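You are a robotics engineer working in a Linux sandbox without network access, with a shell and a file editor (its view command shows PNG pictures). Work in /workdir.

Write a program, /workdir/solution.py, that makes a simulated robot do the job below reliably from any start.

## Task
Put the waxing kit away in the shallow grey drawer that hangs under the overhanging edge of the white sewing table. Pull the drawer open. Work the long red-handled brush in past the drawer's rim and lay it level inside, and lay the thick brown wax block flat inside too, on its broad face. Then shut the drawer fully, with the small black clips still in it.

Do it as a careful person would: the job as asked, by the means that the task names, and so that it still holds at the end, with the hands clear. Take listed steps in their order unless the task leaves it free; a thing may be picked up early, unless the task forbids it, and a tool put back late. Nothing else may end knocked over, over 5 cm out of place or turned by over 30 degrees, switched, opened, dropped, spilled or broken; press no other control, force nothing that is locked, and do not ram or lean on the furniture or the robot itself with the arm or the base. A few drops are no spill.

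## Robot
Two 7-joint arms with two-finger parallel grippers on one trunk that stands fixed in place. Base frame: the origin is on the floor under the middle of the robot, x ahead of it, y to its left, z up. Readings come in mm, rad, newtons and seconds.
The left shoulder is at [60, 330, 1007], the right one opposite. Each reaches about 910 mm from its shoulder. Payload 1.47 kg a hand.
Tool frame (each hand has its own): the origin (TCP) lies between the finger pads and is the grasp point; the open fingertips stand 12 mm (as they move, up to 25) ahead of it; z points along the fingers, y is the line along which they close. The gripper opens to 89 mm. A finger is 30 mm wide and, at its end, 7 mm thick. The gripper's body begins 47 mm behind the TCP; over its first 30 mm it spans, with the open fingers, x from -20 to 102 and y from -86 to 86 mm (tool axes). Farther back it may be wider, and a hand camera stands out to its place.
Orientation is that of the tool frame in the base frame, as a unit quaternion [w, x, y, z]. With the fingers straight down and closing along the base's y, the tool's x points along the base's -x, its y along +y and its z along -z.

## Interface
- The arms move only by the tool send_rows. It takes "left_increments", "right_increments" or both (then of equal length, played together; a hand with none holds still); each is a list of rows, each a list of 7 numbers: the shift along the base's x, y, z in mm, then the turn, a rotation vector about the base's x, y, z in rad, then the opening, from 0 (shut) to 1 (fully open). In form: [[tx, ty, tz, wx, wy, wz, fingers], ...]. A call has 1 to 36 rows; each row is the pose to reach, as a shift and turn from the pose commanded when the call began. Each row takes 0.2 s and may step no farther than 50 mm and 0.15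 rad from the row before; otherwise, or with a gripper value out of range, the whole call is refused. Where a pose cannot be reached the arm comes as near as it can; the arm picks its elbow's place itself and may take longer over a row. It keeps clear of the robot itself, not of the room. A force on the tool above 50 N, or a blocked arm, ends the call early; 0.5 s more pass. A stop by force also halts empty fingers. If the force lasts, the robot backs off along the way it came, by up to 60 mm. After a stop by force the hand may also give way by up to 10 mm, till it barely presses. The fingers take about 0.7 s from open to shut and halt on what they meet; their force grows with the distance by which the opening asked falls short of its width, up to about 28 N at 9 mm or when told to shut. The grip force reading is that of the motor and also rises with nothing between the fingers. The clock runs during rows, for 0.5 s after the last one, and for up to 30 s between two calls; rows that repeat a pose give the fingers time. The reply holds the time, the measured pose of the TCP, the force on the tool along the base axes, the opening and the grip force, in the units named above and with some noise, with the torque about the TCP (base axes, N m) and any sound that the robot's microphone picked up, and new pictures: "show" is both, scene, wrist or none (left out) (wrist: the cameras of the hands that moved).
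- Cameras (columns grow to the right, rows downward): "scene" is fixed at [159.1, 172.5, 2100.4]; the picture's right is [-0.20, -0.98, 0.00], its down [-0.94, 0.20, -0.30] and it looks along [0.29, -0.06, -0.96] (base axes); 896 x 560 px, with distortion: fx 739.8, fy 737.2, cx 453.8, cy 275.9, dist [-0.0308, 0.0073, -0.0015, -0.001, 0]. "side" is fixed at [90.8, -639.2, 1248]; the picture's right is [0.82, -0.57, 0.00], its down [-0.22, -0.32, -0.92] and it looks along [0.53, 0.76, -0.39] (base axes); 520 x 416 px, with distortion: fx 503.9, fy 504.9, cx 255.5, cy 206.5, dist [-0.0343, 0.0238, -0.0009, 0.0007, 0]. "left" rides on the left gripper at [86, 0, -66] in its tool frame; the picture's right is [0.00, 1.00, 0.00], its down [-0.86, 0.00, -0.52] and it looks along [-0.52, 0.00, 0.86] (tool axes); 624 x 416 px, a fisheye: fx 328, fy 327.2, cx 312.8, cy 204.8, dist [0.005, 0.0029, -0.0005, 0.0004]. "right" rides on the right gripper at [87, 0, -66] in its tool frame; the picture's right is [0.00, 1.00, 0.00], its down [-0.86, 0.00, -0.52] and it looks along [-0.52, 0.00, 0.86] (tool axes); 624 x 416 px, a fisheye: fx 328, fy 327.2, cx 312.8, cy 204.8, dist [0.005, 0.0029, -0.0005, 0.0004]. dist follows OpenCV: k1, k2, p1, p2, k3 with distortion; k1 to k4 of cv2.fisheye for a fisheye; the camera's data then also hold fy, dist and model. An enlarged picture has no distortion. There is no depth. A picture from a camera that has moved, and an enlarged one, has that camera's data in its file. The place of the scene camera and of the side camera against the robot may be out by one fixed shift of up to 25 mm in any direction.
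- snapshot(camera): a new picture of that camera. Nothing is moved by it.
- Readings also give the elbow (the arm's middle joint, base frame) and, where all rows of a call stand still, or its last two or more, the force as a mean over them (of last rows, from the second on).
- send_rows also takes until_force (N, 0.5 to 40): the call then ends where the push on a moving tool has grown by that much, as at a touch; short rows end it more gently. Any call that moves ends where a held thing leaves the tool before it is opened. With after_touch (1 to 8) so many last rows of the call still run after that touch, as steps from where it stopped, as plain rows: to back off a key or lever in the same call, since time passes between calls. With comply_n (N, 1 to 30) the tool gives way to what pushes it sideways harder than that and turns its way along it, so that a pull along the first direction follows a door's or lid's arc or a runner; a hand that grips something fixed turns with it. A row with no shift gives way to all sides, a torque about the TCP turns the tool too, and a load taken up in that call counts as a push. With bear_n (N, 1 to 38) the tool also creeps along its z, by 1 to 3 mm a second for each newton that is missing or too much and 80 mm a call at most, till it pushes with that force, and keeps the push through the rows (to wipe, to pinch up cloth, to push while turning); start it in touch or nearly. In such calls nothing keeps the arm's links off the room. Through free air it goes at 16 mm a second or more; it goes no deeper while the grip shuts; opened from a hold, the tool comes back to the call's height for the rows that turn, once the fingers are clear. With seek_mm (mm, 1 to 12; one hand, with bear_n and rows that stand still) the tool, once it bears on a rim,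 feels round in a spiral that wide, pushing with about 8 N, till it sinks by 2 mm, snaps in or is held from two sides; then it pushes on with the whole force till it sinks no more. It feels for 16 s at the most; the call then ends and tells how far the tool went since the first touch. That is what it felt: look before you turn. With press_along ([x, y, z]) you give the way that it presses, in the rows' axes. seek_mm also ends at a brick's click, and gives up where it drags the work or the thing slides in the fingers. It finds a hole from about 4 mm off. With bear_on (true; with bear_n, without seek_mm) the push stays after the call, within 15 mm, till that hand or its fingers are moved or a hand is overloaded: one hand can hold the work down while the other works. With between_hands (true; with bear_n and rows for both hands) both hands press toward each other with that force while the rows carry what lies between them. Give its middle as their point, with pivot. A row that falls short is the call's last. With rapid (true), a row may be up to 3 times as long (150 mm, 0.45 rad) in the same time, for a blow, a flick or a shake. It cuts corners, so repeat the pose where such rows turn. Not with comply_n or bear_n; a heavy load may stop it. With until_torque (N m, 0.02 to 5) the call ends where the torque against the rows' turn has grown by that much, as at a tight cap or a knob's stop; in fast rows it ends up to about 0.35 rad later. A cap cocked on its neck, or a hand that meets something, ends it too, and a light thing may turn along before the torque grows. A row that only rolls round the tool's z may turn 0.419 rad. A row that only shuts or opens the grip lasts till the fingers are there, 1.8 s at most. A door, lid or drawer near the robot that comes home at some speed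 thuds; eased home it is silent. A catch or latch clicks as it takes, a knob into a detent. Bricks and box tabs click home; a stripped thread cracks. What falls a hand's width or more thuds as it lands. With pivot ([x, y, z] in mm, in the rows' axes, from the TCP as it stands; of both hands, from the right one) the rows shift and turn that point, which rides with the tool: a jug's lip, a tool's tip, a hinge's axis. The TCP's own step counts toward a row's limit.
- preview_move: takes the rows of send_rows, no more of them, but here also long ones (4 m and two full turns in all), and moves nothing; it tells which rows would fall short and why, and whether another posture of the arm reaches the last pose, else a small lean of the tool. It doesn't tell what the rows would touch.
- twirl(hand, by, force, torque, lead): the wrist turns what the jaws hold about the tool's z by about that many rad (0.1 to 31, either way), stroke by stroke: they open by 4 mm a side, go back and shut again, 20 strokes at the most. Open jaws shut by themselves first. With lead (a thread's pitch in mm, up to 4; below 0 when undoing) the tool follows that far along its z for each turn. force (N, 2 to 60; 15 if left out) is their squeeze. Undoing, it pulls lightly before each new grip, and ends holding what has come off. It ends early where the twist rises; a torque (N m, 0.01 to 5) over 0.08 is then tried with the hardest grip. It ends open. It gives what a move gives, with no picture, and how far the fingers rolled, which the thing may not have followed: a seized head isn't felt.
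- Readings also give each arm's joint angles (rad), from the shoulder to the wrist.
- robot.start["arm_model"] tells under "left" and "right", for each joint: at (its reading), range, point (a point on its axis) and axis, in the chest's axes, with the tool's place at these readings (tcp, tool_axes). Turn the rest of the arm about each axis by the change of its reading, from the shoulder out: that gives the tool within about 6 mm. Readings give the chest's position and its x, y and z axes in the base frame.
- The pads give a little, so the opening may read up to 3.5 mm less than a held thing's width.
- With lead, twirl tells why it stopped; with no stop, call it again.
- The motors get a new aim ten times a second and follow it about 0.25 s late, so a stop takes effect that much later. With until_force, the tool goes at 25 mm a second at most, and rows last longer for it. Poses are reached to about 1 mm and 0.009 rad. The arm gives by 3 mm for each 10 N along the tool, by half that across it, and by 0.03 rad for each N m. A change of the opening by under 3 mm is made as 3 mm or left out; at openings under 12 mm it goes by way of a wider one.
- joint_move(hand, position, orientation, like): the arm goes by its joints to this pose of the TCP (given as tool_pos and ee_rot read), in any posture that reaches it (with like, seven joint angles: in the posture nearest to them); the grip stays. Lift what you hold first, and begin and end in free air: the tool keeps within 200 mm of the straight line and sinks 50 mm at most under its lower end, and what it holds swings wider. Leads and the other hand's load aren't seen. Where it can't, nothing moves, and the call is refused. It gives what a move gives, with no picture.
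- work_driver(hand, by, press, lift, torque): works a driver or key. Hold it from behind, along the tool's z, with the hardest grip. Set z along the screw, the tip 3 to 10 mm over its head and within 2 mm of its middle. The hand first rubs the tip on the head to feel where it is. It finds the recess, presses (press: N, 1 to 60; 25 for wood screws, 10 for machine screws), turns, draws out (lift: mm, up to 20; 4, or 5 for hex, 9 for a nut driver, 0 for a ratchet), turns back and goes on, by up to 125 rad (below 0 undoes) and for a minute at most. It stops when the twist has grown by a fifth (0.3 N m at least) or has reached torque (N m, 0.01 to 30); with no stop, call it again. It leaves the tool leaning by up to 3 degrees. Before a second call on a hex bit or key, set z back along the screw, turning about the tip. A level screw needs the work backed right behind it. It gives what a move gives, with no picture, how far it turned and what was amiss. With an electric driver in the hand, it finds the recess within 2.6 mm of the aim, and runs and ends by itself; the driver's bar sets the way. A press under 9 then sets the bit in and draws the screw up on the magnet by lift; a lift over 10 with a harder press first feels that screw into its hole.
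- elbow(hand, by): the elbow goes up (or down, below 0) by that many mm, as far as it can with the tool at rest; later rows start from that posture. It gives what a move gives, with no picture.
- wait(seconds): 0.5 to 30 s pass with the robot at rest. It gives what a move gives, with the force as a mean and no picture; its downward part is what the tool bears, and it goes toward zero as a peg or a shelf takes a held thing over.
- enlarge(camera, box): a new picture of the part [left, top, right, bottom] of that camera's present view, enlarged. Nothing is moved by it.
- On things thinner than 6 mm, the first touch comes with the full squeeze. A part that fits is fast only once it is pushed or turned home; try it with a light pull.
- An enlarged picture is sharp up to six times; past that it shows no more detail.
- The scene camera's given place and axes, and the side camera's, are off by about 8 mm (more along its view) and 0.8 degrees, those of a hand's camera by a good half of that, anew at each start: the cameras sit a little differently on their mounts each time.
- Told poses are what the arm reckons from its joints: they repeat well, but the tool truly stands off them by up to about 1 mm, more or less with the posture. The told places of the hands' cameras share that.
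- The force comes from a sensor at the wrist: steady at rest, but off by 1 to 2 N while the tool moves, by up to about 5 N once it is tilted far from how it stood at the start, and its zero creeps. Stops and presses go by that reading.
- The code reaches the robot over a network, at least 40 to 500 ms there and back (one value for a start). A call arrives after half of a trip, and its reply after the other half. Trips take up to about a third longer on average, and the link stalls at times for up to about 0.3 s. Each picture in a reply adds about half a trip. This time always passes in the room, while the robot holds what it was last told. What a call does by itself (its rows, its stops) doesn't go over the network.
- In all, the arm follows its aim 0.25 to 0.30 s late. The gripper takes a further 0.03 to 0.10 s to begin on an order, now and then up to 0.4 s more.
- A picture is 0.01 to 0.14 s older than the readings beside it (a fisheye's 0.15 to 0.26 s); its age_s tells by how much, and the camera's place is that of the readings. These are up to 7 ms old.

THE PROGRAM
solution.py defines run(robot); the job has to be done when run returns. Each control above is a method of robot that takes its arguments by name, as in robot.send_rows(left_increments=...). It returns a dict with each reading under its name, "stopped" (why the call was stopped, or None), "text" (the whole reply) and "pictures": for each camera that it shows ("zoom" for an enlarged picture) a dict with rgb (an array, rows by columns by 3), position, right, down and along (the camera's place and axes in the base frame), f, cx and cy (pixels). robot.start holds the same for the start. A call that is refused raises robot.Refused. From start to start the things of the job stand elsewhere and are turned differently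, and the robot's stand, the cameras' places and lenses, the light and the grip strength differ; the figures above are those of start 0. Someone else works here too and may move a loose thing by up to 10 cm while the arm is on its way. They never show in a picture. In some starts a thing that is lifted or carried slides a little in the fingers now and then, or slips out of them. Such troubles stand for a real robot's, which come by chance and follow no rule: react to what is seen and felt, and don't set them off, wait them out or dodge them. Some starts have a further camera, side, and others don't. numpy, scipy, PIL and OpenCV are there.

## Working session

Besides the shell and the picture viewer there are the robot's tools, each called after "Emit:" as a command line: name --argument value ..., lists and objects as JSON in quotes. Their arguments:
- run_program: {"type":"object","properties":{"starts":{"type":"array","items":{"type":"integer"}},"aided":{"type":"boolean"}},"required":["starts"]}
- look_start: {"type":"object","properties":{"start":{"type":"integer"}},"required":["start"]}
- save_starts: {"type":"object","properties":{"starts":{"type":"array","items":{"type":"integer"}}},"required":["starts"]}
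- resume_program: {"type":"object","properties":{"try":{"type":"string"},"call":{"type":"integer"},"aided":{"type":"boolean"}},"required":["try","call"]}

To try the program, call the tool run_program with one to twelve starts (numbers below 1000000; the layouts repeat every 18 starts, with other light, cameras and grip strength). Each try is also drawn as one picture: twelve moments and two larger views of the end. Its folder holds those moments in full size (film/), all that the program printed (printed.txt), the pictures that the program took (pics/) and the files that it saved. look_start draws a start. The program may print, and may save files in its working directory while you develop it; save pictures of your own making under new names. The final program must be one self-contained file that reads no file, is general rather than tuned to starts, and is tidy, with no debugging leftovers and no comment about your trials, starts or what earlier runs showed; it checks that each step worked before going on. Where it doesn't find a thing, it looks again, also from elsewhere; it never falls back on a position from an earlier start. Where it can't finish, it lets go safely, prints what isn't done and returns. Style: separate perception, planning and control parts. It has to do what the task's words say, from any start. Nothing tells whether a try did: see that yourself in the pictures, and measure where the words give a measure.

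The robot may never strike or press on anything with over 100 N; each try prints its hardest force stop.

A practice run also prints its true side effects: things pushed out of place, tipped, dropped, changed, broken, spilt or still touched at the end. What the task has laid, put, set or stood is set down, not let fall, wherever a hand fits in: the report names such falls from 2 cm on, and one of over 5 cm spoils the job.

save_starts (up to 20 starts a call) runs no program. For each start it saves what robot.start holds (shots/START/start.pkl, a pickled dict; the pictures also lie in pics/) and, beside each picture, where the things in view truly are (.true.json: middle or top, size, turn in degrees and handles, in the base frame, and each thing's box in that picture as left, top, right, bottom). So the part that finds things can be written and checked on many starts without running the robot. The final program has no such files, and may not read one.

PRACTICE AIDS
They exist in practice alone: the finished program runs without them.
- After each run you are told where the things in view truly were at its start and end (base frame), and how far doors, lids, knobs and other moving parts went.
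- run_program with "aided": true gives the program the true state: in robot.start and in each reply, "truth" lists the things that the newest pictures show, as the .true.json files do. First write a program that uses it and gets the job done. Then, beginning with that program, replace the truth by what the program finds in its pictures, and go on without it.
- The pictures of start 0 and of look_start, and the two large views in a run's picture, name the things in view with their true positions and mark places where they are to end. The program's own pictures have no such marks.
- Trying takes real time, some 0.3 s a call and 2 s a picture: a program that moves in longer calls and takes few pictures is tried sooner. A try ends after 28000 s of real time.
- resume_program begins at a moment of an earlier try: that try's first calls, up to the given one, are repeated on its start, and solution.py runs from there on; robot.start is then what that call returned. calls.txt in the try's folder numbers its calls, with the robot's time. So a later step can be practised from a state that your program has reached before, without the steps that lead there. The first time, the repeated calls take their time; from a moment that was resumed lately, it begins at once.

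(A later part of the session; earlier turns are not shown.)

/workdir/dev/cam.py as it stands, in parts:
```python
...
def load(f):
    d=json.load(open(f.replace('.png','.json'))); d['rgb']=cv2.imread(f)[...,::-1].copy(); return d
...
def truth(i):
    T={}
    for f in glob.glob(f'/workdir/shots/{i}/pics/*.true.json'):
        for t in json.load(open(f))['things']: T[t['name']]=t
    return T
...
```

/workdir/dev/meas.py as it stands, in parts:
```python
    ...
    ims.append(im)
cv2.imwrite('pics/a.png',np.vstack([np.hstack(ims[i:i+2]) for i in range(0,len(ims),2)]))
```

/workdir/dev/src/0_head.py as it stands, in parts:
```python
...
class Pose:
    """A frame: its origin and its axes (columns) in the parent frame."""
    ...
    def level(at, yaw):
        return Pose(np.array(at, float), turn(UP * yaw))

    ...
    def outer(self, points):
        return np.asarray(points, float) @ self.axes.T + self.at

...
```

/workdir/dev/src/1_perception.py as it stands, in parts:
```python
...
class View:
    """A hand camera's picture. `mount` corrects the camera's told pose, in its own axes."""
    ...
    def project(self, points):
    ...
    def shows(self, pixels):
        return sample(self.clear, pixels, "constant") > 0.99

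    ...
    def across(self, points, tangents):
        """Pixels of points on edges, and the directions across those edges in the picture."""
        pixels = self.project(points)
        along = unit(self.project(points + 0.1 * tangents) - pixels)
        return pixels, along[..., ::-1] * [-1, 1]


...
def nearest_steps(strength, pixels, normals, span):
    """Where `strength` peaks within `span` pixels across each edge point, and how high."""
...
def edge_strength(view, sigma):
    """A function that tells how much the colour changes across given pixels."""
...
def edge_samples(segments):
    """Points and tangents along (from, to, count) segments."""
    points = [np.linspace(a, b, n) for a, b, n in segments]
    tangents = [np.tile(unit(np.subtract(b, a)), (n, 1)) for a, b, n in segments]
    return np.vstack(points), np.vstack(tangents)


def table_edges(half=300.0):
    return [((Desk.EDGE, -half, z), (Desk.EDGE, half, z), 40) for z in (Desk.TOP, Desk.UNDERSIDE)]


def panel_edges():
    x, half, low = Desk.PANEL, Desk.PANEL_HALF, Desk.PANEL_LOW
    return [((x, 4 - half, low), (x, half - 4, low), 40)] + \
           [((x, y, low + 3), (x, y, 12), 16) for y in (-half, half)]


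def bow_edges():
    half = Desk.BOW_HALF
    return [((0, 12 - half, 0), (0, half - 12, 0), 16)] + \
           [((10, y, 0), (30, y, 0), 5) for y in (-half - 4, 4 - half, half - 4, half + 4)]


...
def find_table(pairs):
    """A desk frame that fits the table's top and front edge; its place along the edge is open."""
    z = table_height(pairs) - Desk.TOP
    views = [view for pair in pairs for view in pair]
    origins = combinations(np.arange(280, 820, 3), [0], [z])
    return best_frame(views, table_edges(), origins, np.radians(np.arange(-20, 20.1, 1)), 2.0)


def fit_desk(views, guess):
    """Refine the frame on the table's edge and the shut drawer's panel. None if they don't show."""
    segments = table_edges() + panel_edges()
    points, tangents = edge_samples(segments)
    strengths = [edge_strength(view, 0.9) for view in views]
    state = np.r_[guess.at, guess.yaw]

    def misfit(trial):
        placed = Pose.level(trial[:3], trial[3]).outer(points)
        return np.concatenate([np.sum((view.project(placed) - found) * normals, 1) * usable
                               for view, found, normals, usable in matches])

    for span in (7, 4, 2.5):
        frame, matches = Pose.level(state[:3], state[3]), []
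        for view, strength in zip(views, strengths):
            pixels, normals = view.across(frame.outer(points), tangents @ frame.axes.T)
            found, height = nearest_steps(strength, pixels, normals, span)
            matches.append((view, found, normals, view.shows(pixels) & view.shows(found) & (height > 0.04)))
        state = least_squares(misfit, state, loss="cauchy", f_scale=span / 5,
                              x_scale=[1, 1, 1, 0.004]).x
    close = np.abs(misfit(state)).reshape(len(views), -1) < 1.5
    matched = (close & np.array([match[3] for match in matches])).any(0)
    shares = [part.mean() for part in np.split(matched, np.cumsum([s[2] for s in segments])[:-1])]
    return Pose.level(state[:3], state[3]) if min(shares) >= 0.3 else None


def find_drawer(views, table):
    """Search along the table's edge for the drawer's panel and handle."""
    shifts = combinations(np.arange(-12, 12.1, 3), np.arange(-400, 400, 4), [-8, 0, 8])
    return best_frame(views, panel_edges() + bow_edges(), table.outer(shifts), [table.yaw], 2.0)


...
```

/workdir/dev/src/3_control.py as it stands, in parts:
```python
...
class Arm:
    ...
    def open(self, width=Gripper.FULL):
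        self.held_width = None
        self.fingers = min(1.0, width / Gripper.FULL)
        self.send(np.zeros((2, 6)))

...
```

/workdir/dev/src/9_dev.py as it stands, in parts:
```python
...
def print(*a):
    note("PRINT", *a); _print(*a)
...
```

```bash
cd /workdir && cat dev/src/2_planning.py dev/src/3_control.py
```

```text
# ======================================================================================
# Planning
# ======================================================================================

STAND_FRONT = 150.0           # the robot's own mounting plate ends here, at the handle's height
TIP_GAP = 2.0                 # between the fingertips and the surface that a thing lies on
RELEASE_PLAY = 7.0            # the jaws open this much wider than a thing inside the drawer
REACH_PLAY = 22.0             # and this much wider on the table


@dataclass(frozen=True)
class Shoulder:
    at: np.ndarray
    sign: int                 # +1 left, -1 right

    def middle_yaw(self, points):
        """The hand's yaw at these points for which the wrist is in the middle of its range."""
        offset = np.asarray(points)[..., :2] - self.at[:2]
        return np.arctan2(offset[..., 1], offset[..., 0]) + self.sign * np.pi

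    def wrist_roll(self, points, yaw):
        return wrap(yaw - self.middle_yaw(points))

    def forward_yaw(self, point):
        """The yaw nearest to 0 that keeps the wrist off its limit."""
        limit = self.middle_yaw(point) - self.sign * 2.7
        return self.sign * max(0.0, self.sign * float(limit))


@dataclass(frozen=True)
class Hold:
    """A way to hold the drawer, in its frame."""
    point: tuple
    lean: float
    opening: float
    widths: tuple             # what the shut jaws read when they have it
    room: float               # needed between the handle and the robot's mounting plate

    def pose(self, desk, shoulder, back=0.0):
        local = hand_pose(self.point, shoulder.sign * np.pi / 2, self.lean)
        return desk.drawer @ local.shifted(-(12 + back) * local.axes[:, 2])

    def farthest(self, desk):
        """How far the drawer can be out while it is held in this way."""
        free = (desk.frame.at[0] - STAND_FRONT - self.room) / desk.frame.axes[0, 0]
        return float(np.clip(free, 0, Desk.TRAVEL - 2))


HANDLE = Hold((0, 0, 0), np.radians(45), 30, (5, 13), 110)
PANEL_TOP = Hold((38.5, 0, 28), 0.0, 24, (2, 11), 22)


def rest_pose(shoulder, desk):
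    return hand_pose([360, shoulder.sign * 420, desk.top_z + 220], shoulder.sign * np.pi / 2)


def first_lookouts(shoulder, attempt):
    """Two high views ahead, for a table whose place is not known yet."""
    shift = np.array([-35, shoulder.sign * 45, 25]) * attempt
    places = [([400, shoulder.sign * 200, 1110], 15), ([510, shoulder.sign * 135, 1050], 24)]
    return [hand_pose(at + shift, shoulder.forward_yaw(at + shift), np.radians(lean)) for at, lean in places]


def front_lookout(shoulder, frame, y):
    """A view of the table's edge and of what hangs under it."""
    at = frame.outer([-75, y, 185])
    return hand_pose(at, shoulder.forward_yaw(at), np.radians(13))


def drawer_lookout(shoulder, desk, shift=0.0):
    """A view straight down into the drawer."""
    return desk.drawer @ hand_pose([130 + shift, -shoulder.sign * 40, 255], shoulder.sign * np.pi / 2)


def table_lookout(shoulder, desk, y):
    at = desk.frame.outer([45, y - desk.frame.at[1], Desk.TOP + 260])
    return hand_pose(at, shoulder.forward_yaw(at), np.radians(17))


def laid_out(places, points):
    """Flat points, put at each of the places (x, y, yaw)."""
    cos, sin = np.cos(places[:, 2:]), np.sin(places[:, 2:])
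    x, y = np.asarray(points, float).T
    return np.stack([places[:, :1] + cos * x - sin * y, places[:, 1:2] + sin * x + cos * y], -1)


def on_thing(grip, tool_points):
    """Points of the hand (tool x, y) in the frame of the thing that it grips."""
    return laid_out(np.array([[grip.along, 0, grip.yaw]]), np.multiply(tool_points, [-1, 1]))[0]


def place_of(pose, frame):
    return np.array([[*frame.inner(pose.at)[:2], pose.yaw - frame.yaw]])


class DistanceMap:
    """Distances in a plane to the nearest of some points."""
    HALF = 700

    def __init__(self, points):
        free = np.ones((2 * self.HALF, 2 * self.HALF), np.uint8)
        free[self.cell(np.reshape(points, (-1, 2)))] = 0
        self.distance = np.minimum(cv2.distanceTransform(free, cv2.DIST_L2, 5), 200)

    def cell(self, points):
        index = np.clip(np.round(points).astype(int) + self.HALF, 0, 2 * self.HALF - 1)
        return index[..., 0], index[..., 1]

    def gap(self, shapes):
        return self.distance[self.cell(shapes)].min(-1)


class DrawerRoom:
    """The free room in the open drawer, in its frame."""

    def __init__(self, desk, clips, others):
        self.desk = desk
        bulky = [laid_out(place_of(pose, desk.drawer), thing.footprint)[0] for thing, pose in others]
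        self.bulky = DistanceMap(np.vstack([np.zeros((0, 2))] + bulky))
        self.contents = DistanceMap(np.vstack([clips] + bulky))

    @staticmethod
    def wall_gap(shapes):
        return np.minimum(shapes[..., 0] - Desk.FRONT, Desk.HALF - np.abs(shapes[..., 1])).min(-1)

    def thing_gap(self, thing, places):
        shapes = laid_out(places, thing.footprint)
        overhang = self.desk.opening + Desk.EDGE - shapes[..., 0].max(-1)
        return np.min([self.wall_gap(shapes), self.contents.gap(shapes), overhang], 0)

    def hand_gap(self, grip, places):
        """The least gap of fingertips to contents, finger links to rim and hand to table."""
        def part(points):
            return laid_out(places, on_thing(grip, points))

        opening = grip.width + RELEASE_PLAY
        links = combinations([-8, 8], [-opening / 2 - 33, opening / 2 + 33])
        overhang = self.desk.opening + Desk.EDGE - part(Gripper.shadow(opening))[..., 0].max(-1)
        tips = part(rectangle(32, opening + 14))
        return np.min([self.contents.gap(tips), self.wall_gap(tips), self.wall_gap(part(links)),
                       self.bulky.gap(part(rectangle(18, opening + 28))), overhang], 0)

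    def best_place(self, thing, grip, shoulder, hand):
        """The merit and pose of the best place for a thing that a hand at `hand` holds."""
        drawer = self.desk.drawer
        hand_yaw = hand.yaw + np.pi
        start_yaw = shoulder.middle_yaw(hand.at) + shoulder.wrist_roll(hand.at, hand_yaw)

        def merit(places):
            value = self.thing_gap(thing, places)
            free = value > 0
            value[free] = np.minimum(value[free], self.hand_gap(grip, places[free]))
            value[~free] = -100
            at = drawer.outer(np.c_[places[:, :2], 0 * value])
            roll = shoulder.wrist_roll(at, places[:, 2] + drawer.yaw + grip.yaw)
            swing = np.abs(shoulder.middle_yaw(at) + roll - start_yaw)
            room_taken = 0.01 * places[:, 0] + 0.005 * places[:, 1]
            return np.minimum(value, 15) - 1.5 * swing - room_taken - 100 * (np.abs(roll) > 2.7)

        places = combinations(np.arange(66, 230, 8), np.arange(-120, 121, 10), np.radians(np.arange(0, 360, 10)))
        coarse = places[np.argsort(merit(places))[-6:]]
        nearby = combinations(np.arange(-6, 7, 1.5), np.arange(-12, 13, 3), np.radians(np.arange(-7.5, 8, 2.5)))
        places = (coarse[:, None] + nearby).reshape(-1, 3)
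        merits = merit(places)
        x, y, yaw = places[np.argmax(merits)]
        return float(merits.max()), drawer @ Pose.level([x, y, Desk.FLOOR + thing.height / 2], yaw)


class TableRoom:
    """What else lies on the table round a thing, in the desk's frame."""

    def __init__(self, desk, clutter, thing, pose):
        self.desk = desk
        points = desk.frame.inner(clutter)[:, :2]
        own = DistanceMap(laid_out(place_of(pose, desk.frame), thing.footprint))
        self.clutter = DistanceMap(points[own.gap(points[:, None]) > 1.2 * thing.height])

    def grip_penalty(self, grip, pose):
        def gap(points):
            return self.clutter.gap(laid_out(place_of(pose, self.desk.frame), on_thing(grip, points)))[0]

        opening = min(grip.width + REACH_PLAY, Gripper.FULL)
        return 20 * (gap(rectangle(32, opening + 28)) < 3) + 5 * (gap(Gripper.shadow(opening)) < 20)

    def route(self, thing, start, place):
        """Poses for a carried thing: over the table to the drawer, then out over its place."""
        frame = self.desk.frame
        here, there = place_of(start, frame)[0], place_of(place, frame)[0]
        lane = Desk.EDGE + 55
        there[2] = here[2] + wrap(there[2] - here[2])
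        stops = np.array([here, [lane, here[1], there[2]], [lane, *there[1:]], there])
        swept = np.vstack([np.linspace(a, b, 25) for a, b in zip(stops, stops[1:])])
        lift = 35 if self.clutter.gap(laid_out(swept, thing.footprint)).min() > 8 else 100
        return [frame @ Pose.level([x, y, Desk.TOP + lift + thing.height / 2], yaw) for x, y, yaw in stops]


def grip_pose(thing, grip, pose):
    """The hand's pose for this grip on a thing that lies at `pose`."""
    height = TIP_GAP + Gripper.tips(grip.width) - thing.height / 2
    return pose @ hand_pose([grip.along, 0, height], grip.yaw)


def choose_grip(thing, pose, shoulder, table, drawer):
    """The grip that suits both the thing's surroundings and a place in the drawer."""
    def merit(grip):
        hand = grip_pose(thing, grip, pose)
        if abs(shoulder.wrist_roll(hand.at, pose.yaw + grip.yaw)) > 2.65:
            return -np.inf
        return drawer.best_place(thing, grip, shoulder, hand)[0] - table.grip_penalty(grip, pose) - 0.4 * grip.width

    return max(thing.grips, key=merit)


# ======================================================================================
# Control
# ======================================================================================

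class Slipped(Trouble):
    """The held thing left the fingers."""


class Arm:
    """Moves one arm and keeps its newest readings."""
    MAX_ROWS, MAX_TURN = 34, 0.13

    def __init__(self, robot, side):
        self.robot, self.side, self.reply = robot, side, robot.start
        base = np.add(robot.start["chest position"], robot.start["arm_model"][side]["point"][0])
        self.shoulder = Shoulder(base, 1 if side == "left" else -1)
        self.fingers = min(1.0, self.width / Gripper.FULL)
        self.mount = np.zeros(6)
        self.held_width = None
        wrist = self.reply[side + "_joint angles"][6]
        self.yaw = float(self.shoulder.middle_yaw(self.pose.at)) + self.shoulder.sign * wrist

    @property
    def pose(self):
        w, x, y, z = self.reply[self.side + "_ee_rot"]
        return Pose(np.array(self.reply[self.side + "_tool_pos"], float),
                    Rotation.from_quat([x, y, z, w]).as_matrix())

    @property
    def width(self):
        return float(self.reply[self.side + "_gripper_width"])

    @property
    def force(self):
        return np.array(self.reply[self.side + "_force"], float)

    def send(self, motions, **options):
        """Play rows of shift and turn. Returns why the call stopped early, or None."""
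        rows = [[*map(float, motion), self.fingers] for motion in motions]
        self.reply = self.robot.send_rows(**{self.side + "_increments": rows}, **options)
        if self.held_width is not None and self.width < 0.5 * self.held_width:
            self.held_width = None
            raise Slipped(f"what the {self.side} hand held has left the fingers")
        return self.reply["stopped"]

    def look(self):
        self.send(np.zeros((2, 6)), show="wrist")
        return View(self.reply["pictures"][self.side], self.pose, self.width, self.mount)

    def open(self, width=Gripper.FULL):
        self.held_width = None
        self.fingers = min(1.0, width / Gripper.FULL)
        self.send(np.zeros((2, 6)))

    def shut(self):
        self.fingers = 0.0
        self.send(np.zeros((3, 6)))
        return self.width

    @staticmethod
    def coordinates(pose, near_yaw):
        """Position, yaw (unwound to lie near the given one) and tilt of a hand's pose."""
        axis = np.cross(-UP, pose.axes[:, 2])
        tilt = unit(axis) * np.arctan2(np.linalg.norm(axis), -pose.axes[2, 2])
        yaw = Pose(pose.at, turn(-tilt) @ pose.axes @ FINGERS_DOWN).yaw
        return np.r_[pose.at, near_yaw + wrap(yaw - near_yaw), tilt[:2]]

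    def move(self, target, step=45.0, exact=True):
        """Go straight to a pose, easing in and out, and turning the way that the wrist allows."""
        end = self.coordinates(target, self.shoulder.middle_yaw(target.at))
        for _ in range(5):
            here = self.pose
            start = self.coordinates(here, self.yaw)
            change = end - start
            angle = abs(change[3]) + np.linalg.norm(change[4:])
            rows = 1.5 * max(np.linalg.norm(change[:3]) / step, angle / self.MAX_TURN) + 1
            calls = np.ceil(rows / self.MAX_ROWS)
            time = np.linspace(0, 1, int(np.ceil(rows / calls)) + 1)[1:]
            path = start + np.outer(3 * time ** 2 - 2 * time ** 3, change / calls)
            axes = [turn([*c[4:], 0]) @ turn(UP * c[3]) @ FINGERS_DOWN for c in path]
            motions = np.c_[path[:, :3] - here.at, turn_vector(axes @ here.axes.T)]
            self.yaw = (start[3] + path[-1, 3]) / 2
            stopped = self.send(np.vstack([motions, motions[-1]]))
            if stopped:
                raise Trouble(f"the {self.side} arm was stopped: {stopped}")
            if calls == 1:
                break
        short = end - self.coordinates(self.pose, self.yaw)
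        if exact and (np.linalg.norm(short[:3]) > 8 or np.abs(short[3:]).max() > 0.08):
            raise Trouble(f"the {self.side} arm falls short of its aim")

    def swing(self, target):
        """Go by the joints to a pose high in free air, ending with the elbow up."""
        middle, sign = self.shoulder.middle_yaw(target.at), self.shoulder.sign
        yaw = self.coordinates(target, middle)[3]
        posture = [np.pi - sign * middle, -0.3, 0, 2.2, 0, 1.2, sign * (yaw - middle)]
        x, y, z, w = map(float, Rotation.from_matrix(target.axes).as_quat())
        try:
            self.reply = self.robot.joint_move(hand=self.side, position=target.at.tolist(),
                                               orientation=[w, x, y, z], like=list(map(float, posture)))
            self.yaw = yaw
        except self.robot.Refused:
            self.move(target, exact=False)

    def feel(self, shift, force, step=5.0, **options):
        """Shift slowly until the push grows by `force`. Returns whether it did."""
        rows = max(1, int(np.ceil(np.linalg.norm(shift) / step)))
        for count in map(len, np.array_split(np.arange(rows), np.ceil(rows / self.MAX_ROWS))):
            motions = np.outer(np.arange(1, count + 1) / rows, np.r_[shift, 0, 0, 0])
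            if self.send(motions, until_force=force, **options):
                return True
        return False

    def rise_to(self, z):
        if z > self.pose.at[2] + 3:
            self.move(self.pose.at_height(z), step=30, exact=False)
```

```bash
cd /workdir && cat dev/src/4_job.py dev/src/9_dev.py dev/build.sh dev/cam.py dev/mont.py; ls dev runs | head -80
```

```text
# ======================================================================================
# The job
# ======================================================================================

def same_way_round(thing, pose, like):
    """The block looks the same when turned half round: keep the sense it had."""
    if thing is BLOCK and abs(wrap(pose.yaw - like.yaw)) > np.pi / 2:
        return Pose.level(pose.at, pose.yaw + np.pi)
    return pose


def apart(first, second):
    """How far two poses differ, a degree counting as a millimetre."""
    return max(np.linalg.norm((first.at - second.at)[:2]), np.degrees(abs(wrap(first.yaw - second.yaw))))


class Job:
    def __init__(self, robot):
        self.left, self.right = self.arms = Arm(robot, "left"), Arm(robot, "right")
        self.desk = None
        self.clips = None
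        self.stowed = {}

    def use(self, arm):
        """Take the other arm out of the way, and this one up clear of the table's things."""
        other = self.right if arm is self.left else self.left
        self.rest(other)
        arm.rise_to(self.desk.top_z + 100)
        return arm

    def rest(self, arm):
        pose = rest_pose(arm.shoulder, self.desk)
        if np.linalg.norm(arm.pose.at - pose.at) > 30:
            arm.rise_to(self.desk.top_z + 160)
            arm.swing(pose)

    # ---- finding the drawer ----------------------------------------------------------

    def survey(self, attempt):
        """Two views from each hand, which also show how its camera is mounted."""
        pairs = []
        for arm in self.arms:
            arm.fingers, views = 1.0, []
            for pose in first_lookouts(arm.shoulder, attempt):
                arm.swing(pose)
                views.append(arm.look().remounted(np.zeros(6)))
            mount = measure_mount(views)
            if mount is None:
                return None
            arm.mount = mount
            pairs.append([view.remounted(mount) for view in views])
        return pairs + list(zip(*pairs))

    def find_desk(self):
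        for attempt in range(3):
            pairs = self.survey(attempt)
            if pairs is None:
                continue
            table, views = find_table(pairs), []
            for arm in self.arms:
                arm.move(front_lookout(arm.shoulder, table, arm.shoulder.sign * (135 + 60 * attempt)), exact=False)
                views.append(arm.look())
            frame = fit_desk(views, find_drawer(views, table))
            note("table", table, frame)  # DEV
            if frame is not None:
                self.desk = Desk(frame)
                if self.confirm_desk() or True:  # TMP2
                    return
        raise Trouble("the drawer was not found")

    def confirm_desk(self):
        arm = self.use(self.drawer_arm)
        arm.move(front_lookout(arm.shoulder, self.desk.frame, 0), exact=False)
        frame = fit_desk([arm.look()], self.desk.frame)
        note("desk", frame)  # DEV
        if frame is None or np.linalg.norm(frame.at - self.desk.frame.at) > 12:
            return False
        self.desk = Desk(frame)
        return True

    # ---- moving the drawer -----------------------------------------------------------

    @property
    def drawer_arm(self):
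        """The arm farther from the handle: the nearer one would fold up during the pull."""
        return self.left if self.desk.frame.at[1] < 25 else self.right

    def take_hold(self, arm, hold):
        ready = hold.pose(self.desk, arm.shoulder, back=35)
        arm.fingers = hold.opening / Gripper.FULL
        arm.move(ready.at_height(self.desk.top_z + 90))
        arm.move(ready, step=25)
        blocked = arm.feel(hold.pose(self.desk, arm.shoulder).at - arm.pose.at, force=6)
        return not blocked and hold.widths[0] <= arm.shut() <= hold.widths[1]

    def leave_hold(self, arm, hold):
        arm.open(hold.opening)
        arm.move(arm.pose.shifted(-30 * arm.pose.axes[:, 2]), step=15, exact=False)
        arm.rise_to(self.desk.top_z + 100)

    def slide_drawer(self, hold, goal):
        """Bring the drawer to an opening; at 0, ease it home against its stop."""
        arm = self.use(self.drawer_arm)
        if self.take_hold(arm, hold):
            inward = self.desk.frame.axes[:, 0]
            home = arm.pose.at + self.desk.opening * inward

            def opening():
                return float((home - arm.pose.at) @ inward)

            arm.feel(inward * (opening() - max(goal, 6)), force=40, step=8, comply_n=6)
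            if goal > 0:
                arm.feel(inward * np.clip(opening() - goal, -15, 0), force=10, step=2)
            else:
                arm.feel(inward * min(opening() + 6, 25), force=8, step=1)
            self.desk = replace(self.desk, opening=opening())
            note("slid", opening())  # DEV
        self.leave_hold(arm, hold)

    def look_into_drawer(self, arm, shift=0.0):
        self.use(arm)
        if arm.held_width is None:
            arm.fingers = 1.0
        arm.move(drawer_lookout(arm.shoulder, self.desk, shift), exact=False)
        return arm.look()

    def open_drawer(self):
        for _ in range(3):
            for hold in (HANDLE, PANEL_TOP):
                if self.desk.opening < hold.farthest(self.desk) - 8 and (hold is HANDLE or self.desk.opening > 110):
                    self.slide_drawer(hold, hold.farthest(self.desk))
            if self.desk.opening < 5:
                self.confirm_desk()
                continue
            view = self.look_into_drawer(self.right)
            seen = measure_opening(view, self.desk)
            note("opening", self.desk.opening, seen)  # DEV
            if abs(seen - self.desk.opening) > 5:
                self.desk = replace(self.desk, opening=seen)
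            if self.desk.opening > PANEL_TOP.farthest(self.desk) - 12:
                self.clips = dark_things_in_drawer(view, self.desk)
                note("clips", len(self.clips), self.clips.min(0), self.clips.max(0))  # DEV
                return
        raise Trouble("the drawer did not come open")

    def shut_drawer(self):
        for _ in range(3):
            if self.desk.opening > HANDLE.farthest(self.desk) + 8:
                self.slide_drawer(PANEL_TOP, HANDLE.farthest(self.desk))
            self.slide_drawer(HANDLE, 0)
            if abs(self.desk.opening) < 3:
                return
        raise Trouble("the drawer did not go fully shut")

    # ---- putting a thing away --------------------------------------------------------

    def sightings(self, view, thing, in_drawer=False, least=0.6):
        found = find_lying(view, thing, self.desk, in_drawer)
        note("sightings", thing.name, *[(s.pose, s.quality, s.in_view) for s in found[:3]])  # DEV
        return [s for s in found if s.quality >= least and s.in_view > 0.3]

    def search_table(self, thing):
        """Look over the table from one place after another until the thing shows."""
        for y in (-170, 230, -400, 430, -20):
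            y = y if thing is BRUSH else 60 - y
            arm = self.use(self.left if y > 0 else self.right)
            arm.fingers = 1.0
            arm.move(table_lookout(arm.shoulder, self.desk, y), exact=False)
            view = arm.look()
            found = self.sightings(view, thing)
            if found:
                return found[0].pose, TableRoom(self.desk, clutter_on_table(view, self.desk), thing, found[0].pose)
        raise Trouble(f"the {thing.name} was not found")

    def drawer_room(self, thing):
        return DrawerRoom(self.desk, self.clips, [item for item in self.stowed.items() if item[0] is not thing])

    def pick(self, arm, thing, pose, grip):
        """Come down on a thing, looking again on the way. Returns its pose, or None."""
        arm.fingers = 1.0
        for height in (110, thing.height + 14):
            arm.move(grip_pose(thing, grip, pose).shifted(UP * height))
            found = self.sightings(arm.look(), thing)
            near = [same_way_round(thing, s.pose, pose) for s in found]
            if not near or apart(near[0], pose) > 20:
                return None
            pose = near[0]
            arm.fingers = min(1.0, (grip.width + REACH_PLAY) / Gripper.FULL)
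        target = grip_pose(thing, grip, pose)
        arm.move(target.at_height(arm.pose.at[2]))
        if arm.feel(target.at - arm.pose.at, force=4, step=3):
            if arm.pose.at[2] > target.at[2] + 3:
                return None
            arm.move(arm.pose.shifted(UP * (TIP_GAP + Gripper.tips(grip.width) - Gripper.tips(arm.width))))
        if abs(arm.shut() - grip.width) > 5:
            arm.open(grip.width + REACH_PLAY)
            return None
        arm.held_width = arm.width
        return pose

    def set_down(self, arm, thing, grip, in_hand):
        seen = find_in_hand(arm.look(), thing, self.desk, arm.pose @ in_hand)
        note("in hand", in_hand, arm.pose.inverse() @ seen.pose, seen.pose.axes[2], seen.quality, seen.in_view)  # DEV
        merit, place = self.drawer_room(thing).best_place(thing, grip, arm.shoulder, arm.pose)
        note("place", merit, self.desk.drawer.inverse() @ place, place)  # DEV
        target = place @ in_hand.inverse()
        arm.move(target.at_height(arm.pose.at[2]), step=20)
        if not arm.feel(target.at + UP * 10 - arm.pose.at, force=5):
            arm.feel(-UP * 16, force=4, step=1.5)
        note("touch", arm.pose.at - target.at)  # DEV
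        arm.open(grip.width + RELEASE_PLAY)
        arm.feel(UP * 80, force=8)
        return place

    def stow(self, thing):
        for _ in range(5):
            pose, table = self.search_table(thing)
            arm = self.use(self.left if pose.at[1] > 0 else self.right)
            room = self.drawer_room(thing)
            grip = choose_grip(thing, pose, arm.shoulder, table, room)
            pose = self.pick(arm, thing, pose, grip)
            if pose is None:
                continue
            in_hand = arm.pose.inverse() @ pose
            place = room.best_place(thing, grip, arm.shoulder, arm.pose)[1]
            try:
                for stop in table.route(thing, pose, place):
                    arm.move(stop @ in_hand.inverse(), step=25)
                self.set_down(arm, thing, grip, in_hand)
            except Slipped as slip:
                print(slip)
                continue
            found = self.sightings(self.look_into_drawer(arm), thing, in_drawer=True)
            if found:
                self.stowed[thing] = found[0].pose
                return
        raise Trouble(f"the {thing.name} could not be laid in the drawer")


def run(robot):
    job = Job(robot)
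    try:
        job.find_desk()
        return  # TMP
        job.open_drawer()
        job.stow(BRUSH)
        job.stow(BLOCK)
        job.shut_drawer()
        job.rest(job.drawer_arm)
        print("Done")
    except (Trouble, robot.Refused) as trouble:
        print("Not done:", trouble)


# ---- development logging ----
import time as _time
_LOG = []
def _f(v):
    if isinstance(v, Pose): return "<%.1f %.1f %.1f @%.1f>" % (*v.at, np.degrees(v.yaw))
    if isinstance(v, (tuple, list, np.ndarray)): return "(" + " ".join(_f(x) for x in v) + ")"
    if isinstance(v, (float, np.floating)): return "%.2f" % v
    return str(v)
def note(*a):
    _LOG.append("# " + " ".join(_f(v) for v in a))
class _Spy:
    def __init__(s, r): s.r = r; s.n = 0; s.start = r.start; s.Refused = r.Refused; s.t = _time.process_time()
    def __getattr__(s, k):
        def call(**kw):
            cpu = _time.process_time() - s.t
            rep = getattr(s.r, k)(**kw); s.n += 1
            h = "left" if "left_increments" in kw or kw.get("hand") == "left" else "right"
            if h + "_tool_pos" in rep:
                rows = kw.get(h + "_increments", [[0]*7])
                _LOG.append("%d t%.0f %s %s n%d d%s %s -> %s F%s w%s q%s %s %s %s" % (s.n, rep["time_s"], "cpu%.1f" % cpu if cpu > .5 else "", h[0], len(rows), np.round(rows[-1][:3]).astype(int).tolist(),
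                    {a: b for a, b in kw.items() if a in ("until_force","comply_n")} or "", rep[h + "_tool_pos"], rep[h + "_force"], rep[h + "_gripper_width"], np.round(rep[h + "_joint angles"], 1).tolist(),
                    "STOP " + str(rep["stopped"]) if rep["stopped"] else "", [l for l in rep["text"].split("\n") if not l.startswith(("left", "right", "chest", "time_s"))] or "",
                    [(t["name"][-5:], t["centre"], t.get("yaw"), t.get("tilt")) for t in rep.get("truth", []) if t["name"] in ("paint brush", "leather wax block")] if rep.get("pictures") and "truth" in rep else ""))
            s.t = _time.process_time()
            return rep
        return call
_VIEWS = []
_look = Arm.look
def _look2(self):
    v = _look(self); _VIEWS.append(dict(picture=v.picture, at=v.tool.at, axes=v.tool.axes, opening=v.opening, mount=self.mount, side=self.side, truth=self.reply.get("truth"), call=self.robot.n))
    _LOG[-1] = "%d VIEW %d " % (self.robot.n, len(_VIEWS) - 1) + " ".join("%s%s@%s/%s" % (t["name"][-5:], t["centre"], t.get("yaw"), t.get("tilt")) for t in self.reply.get("truth", []) if t["name"] in ("paint brush", "leather wax block")).replace(".0", "")
    return v
Arm.look = _look2
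_run = run
_print = print
def print(*a):
    note("PRINT", *a); _print(*a)
def run(robot):
    try: _run(_Spy(robot))
    finally:
        import pickle; pickle.dump(_VIEWS, open("views.pkl", "wb"))
        open("log.txt", "w").write("\n".join(_LOG).replace(", ", ",") + "\n")
#!/bin/bash
cd /workdir
if [ "$1" = final ]; then cat dev/src/[0-4]_*.py | grep -v '# DEV$' > solution.py; else cat dev/src/*.py > solution.py; fi
python3 -c "import ast;ast.parse(open('solution.py').read())" && python3 -B -c "import solution"
import numpy as np, cv2, json, glob, pickle
from scipy.spatial.transform import Rotation as Rot
def load(f):
    d=json.load(open(f.replace('.png','.json'))); d['rgb']=cv2.imread(f)[...,::-1].copy(); return d
class Cam:
    def __init__(s,d,corr=np.zeros(6)):
        s.d=d; s.rgb=d['rgb']
        R=Rot.from_matrix(np.column_stack([d['right'],d['down'],d['along']])).as_matrix()
        s.p=np.array(d['position'])+R@corr[:3]; s.R=R@Rot.from_rotvec(corr[3:]).as_matrix()
        s.f=np.array([d['f'],d.get('fy',d['f'])]); s.c=np.array([d['cx'],d['cy']]); s.k=d.get('dist'); s.model=d.get('model')
    def proj(s,P):
        q=(np.asarray(P,float)-s.p)@s.R
        if s.model=='fisheye':
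            r=np.hypot(q[...,0],q[...,1])+1e-9; t=np.arctan2(r,q[...,2]); k=s.k
            td=t*(1+k[0]*t**2+k[1]*t**4+k[2]*t**6+k[3]*t**8); u=q[...,:2]*(td/r)[...,None]
        else:
            u=q[...,:2]/np.maximum(q[...,2:],1)
            if s.k is not None:
                k=s.k;x,y=u[...,0],u[...,1];r2=np.minimum(x*x+y*y,2);g=1+k[0]*r2+k[1]*r2**2+k[4]*r2**3
                u=np.stack([x*g+2*k[2]*x*y+k[3]*(r2+2*x*x),y*g+k[2]*(r2+2*y*y)+2*k[3]*x*y],-1)
        return u*s.f+s.c
    def ray(s,px):
        px=np.asarray(px,float).reshape(-1,1,2); K=np.array([[s.f[0],0,s.c[0]],[0,s.f[1],s.c[1]],[0,0,1]])
        if s.model=='fisheye': u=cv2.fisheye.undistortPoints(px,K,np.array(s.k,float))
        else: u=cv2.undistortPoints(px,K,None if s.k is None else np.array(s.k,float))
        v=np.c_[u[:,0],np.ones(len(u))]@s.R.T; return v/np.linalg.norm(v,axis=1,keepdims=True)
    def hit(s,px,z,ax=2):
        v=s.ray(px); return s.p+v*((z-s.p[ax])/v[:,ax])[:,None]
    def warp(s,P):
        u=s.proj(P).astype(np.float32); return cv2.remap(s.rgb,u[...,0],u[...,1],cv2.INTER_CUBIC)
    def top(s,x0,x1,y0,y1,z,res=1):
        X,Y=np.meshgrid(np.arange(x0,x1,res),np.arange(y0,y1,res),indexing='ij')
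        return s.warp(np.stack([X,Y,X*0+z],-1))
def truth(i):
    T={}
    for f in glob.glob(f'/workdir/shots/{i}/pics/*.true.json'):
        for t in json.load(open(f))['things']: T[t['name']]=t
    return T
def start(i): return pickle.load(open(f'/workdir/shots/{i}/start.pkl','rb'))
import sys,cv2,numpy as np
# usage: mont.py out cols height files...
out,cols,h=sys.argv[1],int(sys.argv[2]),int(sys.argv[3])
ims=[]
for f in sys.argv[4:]:
    a=cv2.imread(f); s=h/a.shape[0]; a=cv2.resize(a,None,fx=s,fy=s,interpolation=cv2.INTER_AREA if s<1 else cv2.INTER_CUBIC)
    cv2.putText(a,f[-34:],(3,12),0,.4,(0,255,255),1); ims.append(a)
w=max(a.shape[1] for a in ims)
ims=[cv2.copyMakeBorder(a[:h],0,h-a[:h].shape[0],0,w-a.shape[1],0) for a in ims]
while len(ims)%cols: ims.append(ims[0]*0)
cv2.imwrite(out,np.vstack([np.hstack(ims[i:i+cols]) for i in range(0,len(ims),cols)]))
dev:
X.npy
ba.py
base.py
build.sh
cam.py
corr3.npy
fing.py
meas.py
mont.py
src
t.py

runs:
002_start0
003_start3
006_start7
007_start0
008_start0
008_start10
008_start13
008_start14
008_start16
008_start6
```

```bash
cd /workdir && cat > dev/off.py <<'EOF'
import pickle, sys
for p in ('0_head','1_perception','2_planning'):
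    exec(open(f'/workdir/dev/src/{p}.py').read())
def views(run):
    V=pickle.load(open(f'/workdir/runs/{run}/views.pkl','rb'))
    mounts={}
    for d in V:
        if np.any(d['mount']): mounts[d['side']]=d['mount']
    out=[]
    for d in V:
        v=View(d['picture'],Pose(d['at'],d['axes']),d['opening'],mounts.get(d['side'],np.zeros(6))); v.truth={t['name']:t for t in (d['truth'] or [])}; v.side=d['side']; v.call=d['call']; out.append(v)
    return out
def draw(view, pts, scale=2, col=(0,255,0), img=None):
    if img is None: img=cv2.resize(view.rgb[...,::-1].copy(),None,fx=scale,fy=scale,interpolation=cv2.INTER_CUBIC)
    for p in view.project(np.reshape(pts,(-1,3))):
        cv2.circle(img,tuple(np.round((p+.5)*scale-.5).astype(int).tolist()),1,col,-1)
    return img
EOF
cat > dev/t.py <<'EOF'
exec(open('dev/off.py').read())
T={0:None}
ims=[]
for s in (0,6,13,14):
    V=views(f'008_start{s}')
    table=find_table([V[0:2],V[2:4],(V[0],V[2]),(V[1],V[3])])
    fr=fit_desk(V[4:6],find_drawer(V[4:6],table))
    print(s,fr.at,np.degrees(fr.yaw))
    pts,_=edge_samples(table_edges()+panel_edges()+bow_edges())
    ims.append(draw(V[6],fr.outer(pts),scale=1.5))
cv2.imwrite('pics/a.png',np.vstack([np.hstack(ims[:2]),np.hstack(ims[2:])]))
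EOF
python3 dev/t.py
```

```text
0 [606.5317412  -51.58538229 739.86745135] 0.13986899037061895
6 [ 502.07098486 -100.32353952  742.81961701] -0.10703507997004585
13 [ 557.50142096 -148.72222479  740.36455401] 0.233677288198873
14 [554.03785258 -51.4699283  742.0980411 ] 0.08498216646905375
```

View /workdir/pics/a.png

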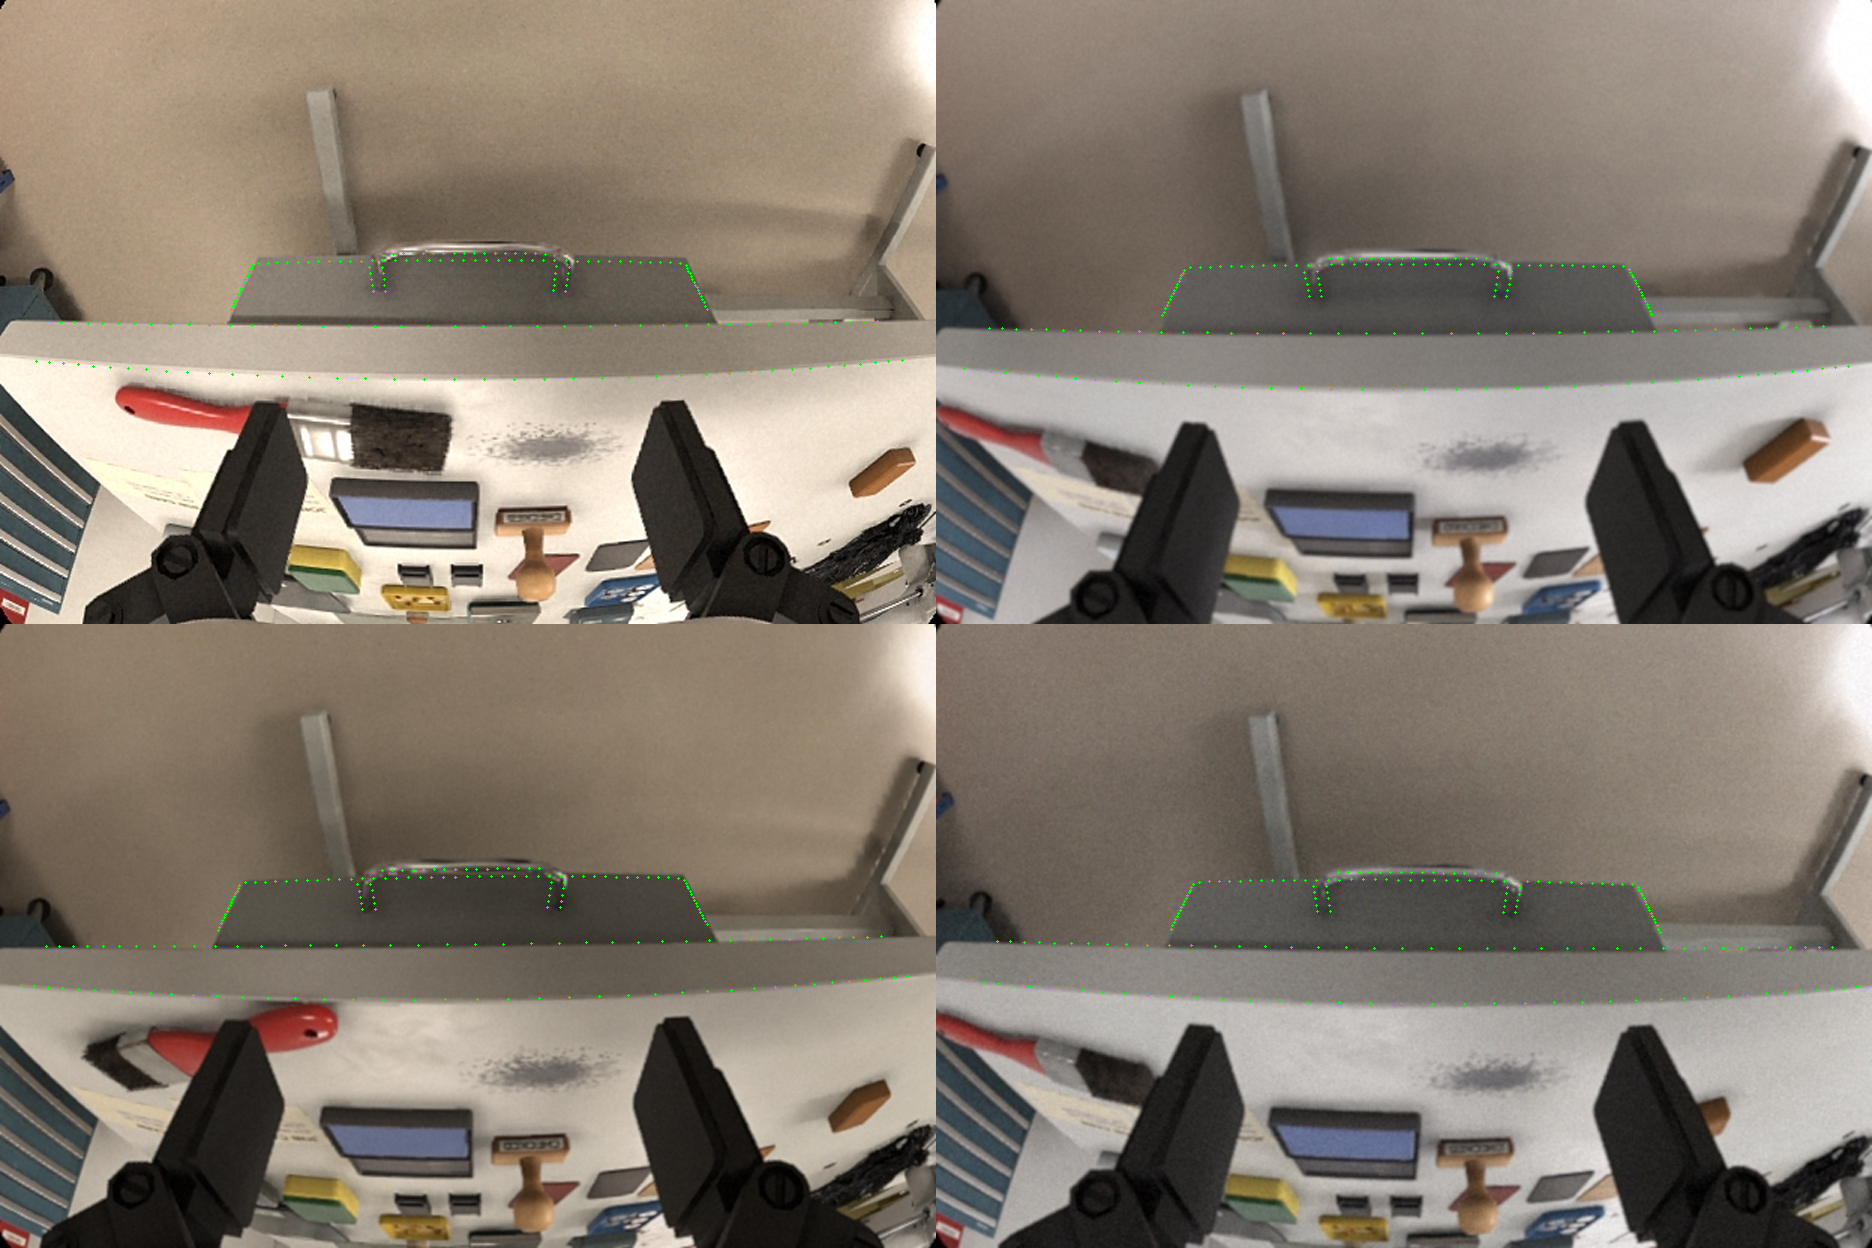

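```bash
cd /workdir && cat > dev/t.py <<'EOF'
exec(open('dev/off.py').read())
src=open('dev/src/1_perception.py').read().replace("    return Pose.level(state[:3], state[3]) if min(shares)","    print('   ',np.round(state,2),np.round(shares,2))\n    return Pose.level(state[:3], state[3]) if min(shares)")
exec(src)
for s in (0,6,10,13,14):
    V=views(f'008_start{s}')
    table=find_table([V[0:2],V[2:4],(V[0],V[2]),(V[1],V[3])])
    print(s,[ (k,t.get('handles') or t.get('centre')) for k,t in V[6].truth.items() if 'drawer' in k or 'table' in k])
    fr=fit_desk(V[4:6],find_drawer(V[4:6],table))
    fit_desk(V[6:7],fr)
    fit_desk(V[4:7],fr)
    fit_desk(V[0:7],fr)
EOF
python3 dev/t.py
```

```text
0 [('sewing table drawer', [[605.0, -50.0, 740.0]])]
    [606.53 -51.59 739.87   0.  ] [0.95 0.8  0.88 1.   1.  ]
    [605.91 -49.38 739.59   0.  ] [0.75 0.95 0.18 1.   1.  ]
    [605.99 -49.55 739.88   0.  ] [0.92 1.   0.85 1.   1.  ]
    [606.61 -51.78 739.24   0.  ] [1. 1. 1. 1. 1.]
6 [('sewing table drawer', [[505.0, -100.0, 740.0]])]
    [ 502.07 -100.32  742.82   -0.  ] [1.   1.   0.7  1.   0.94]
    [ 506.3  -100.32  739.33   -0.  ] [1.   1.   0.1  1.   0.81]
    [ 503.7  -102.    741.39   -0.  ] [1.   1.   0.65 1.   1.  ]
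    [ 504.11 -102.37  741.11   -0.  ] [1. 1. 1. 1. 1.]
10 [('sewing table drawer', [[505.0, 100.0, 740.0]])]
    [504.69 100.66 743.11   0.  ] [1.   1.   0.95 1.   1.  ]
    [507.68  99.9  740.89   0.  ] [1.   0.98 0.3  1.   0.94]
    [504.98 100.73 742.89   0.  ] [1.   1.   0.95 1.   1.  ]
    [505.65 100.08 742.64   0.  ] [1. 1. 1. 1. 1.]
13 [('sewing table drawer', [[555.0, -150.0, 740.0]])]
    [ 557.5  -148.72  740.36    0.  ] [0.95 0.98 0.8  1.   1.  ]
    [ 5.5792e+02 -1.4726e+02  7.4095e+02  1.0000e-02] [0.98 0.92 0.18 1.   1.  ]
    [ 556.78 -147.95  741.37    0.  ] [0.98 1.   0.88 1.   1.  ]
    [ 5.5794e+02 -1.4769e+02  7.4049e+02  1.0000e-02] [1. 1. 1. 1. 1.]
14 [('sewing table drawer', [[555.0, -50.0, 740.0]])]
    [554.04 -51.47 742.1    0.  ] [0.92 0.98 0.78 1.   1.  ]
    [557.7  -51.89 740.44  -0.  ] [1.   0.98 0.25 1.   1.  ]
    [554.68 -49.51 742.35  -0.  ] [1.   1.   0.92 1.   1.  ]
    [553.84 -49.31 743.15  -0.  ] [1. 1. 1. 1. 1.]
```

```bash
cd /workdir && cat > dev/t.py <<'EOF'
exec(open('dev/off.py').read())
V=views('008_start16')[:4]+views('008_start0')[:4]
ims=[v.rgb[...,::-1] for v in V]
cv2.imwrite('pics/a.png',cv2.resize(np.vstack([np.hstack(ims[:4]),np.hstack(ims[4:])]),None,fx=.7,fy=.7,interpolation=cv2.INTER_AREA))
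# fit dims with truth
H={0:(605,-50),6:(505,-100),10:(505,100),13:(555,-150),14:(555,-50)}
data=[]
for s,(x,y) in H.items():
    V=views(f'008_start{s}')
    fr=Pose.level([x,y,740],0)
    segs=table_edges()+panel_edges()
    pts,tan=edge_samples(segs)
    idx=np.cumsum([q[2] for q in segs])[:-1]
    for k in (4,5,6):
        v=V[k]; px,n=v.across(fr.outer(pts),tan)
        f,h=nearest_steps(edge_strength(v,.9),px,n,5)
        r=np.sum((f-px)*n,1); r[~(v.shows(px)&(h>.04))]=np.nan
        print(s,k,v.side[0],[round(float(np.nanmedian(p)),1) for p in np.split(r,idx)],[round(float(np.median(p)),2) for p in np.split(h,idx)])
EOF
python3 dev/t.py 2>/dev/null
```

```text
0 4 l [0.3, 1.0, -2.9, -0.3, 1.1] [0.22, 0.6, 0.37, 0.25, 0.14]
0 5 r [2.5, 4.2, 0.8, -1.7, 1.8] [0.21, 0.42, 0.2, 0.14, 0.14]
0 6 l [-0.3, 0.5, -2.9, -1.2, -0.2] [0.23, 0.43, 0.3, 0.24, 0.23]
6 4 l [0.0, 0.5, -2.6, 1.8, 1.1] [0.22, 0.4, 0.24, 0.62, 0.38]
6 5 r [1.5, 1.6, -1.9, 2.7, 3.7] [0.24, 0.4, 0.22, 0.1, 0.13]
6 6 l [0.2, 0.8, -2.2, -0.3, 1.1] [0.25, 0.38, 0.26, 0.12, 0.16]
10 4 l [1.7, 2.7, -0.5, -0.4, 2.1] [0.26, 0.45, 0.52, 0.12, 0.33]
10 5 r [2.6, 3.7, 0.4, -0.8, -0.5] [0.26, 0.37, 0.55, 0.19, 0.24]
10 6 r [2.4, 3.3, 0.0, -1.6, 1.5] [0.26, 0.42, 0.55, 0.19, 0.37]
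13 4 l [2.4, 3.7, 0.2, nan, -2.6] [0.21, 0.44, 0.28, 0.02, 0.32]
13 5 r [1.2, 2.7, -1.1, -2.8, 0.0] [0.26, 0.43, 0.35, 0.21, 0.25]
13 6 l [2.7, 3.7, -0.3, -4.2, -1.0] [0.27, 0.37, 0.43, 0.26, 0.35]
14 4 l [2.6, 3.1, -0.1, 0.7, 1.9] [0.2, 0.43, 0.15, 0.08, 0.18]
14 5 r [0.5, 1.0, -2.3, -0.8, -0.0] [0.24, 0.44, 0.3, 0.08, 0.18]
14 6 l [2.1, 2.8, 0.1, -0.1, 2.9] [0.22, 0.36, 0.32, 0.13, 0.22]
```

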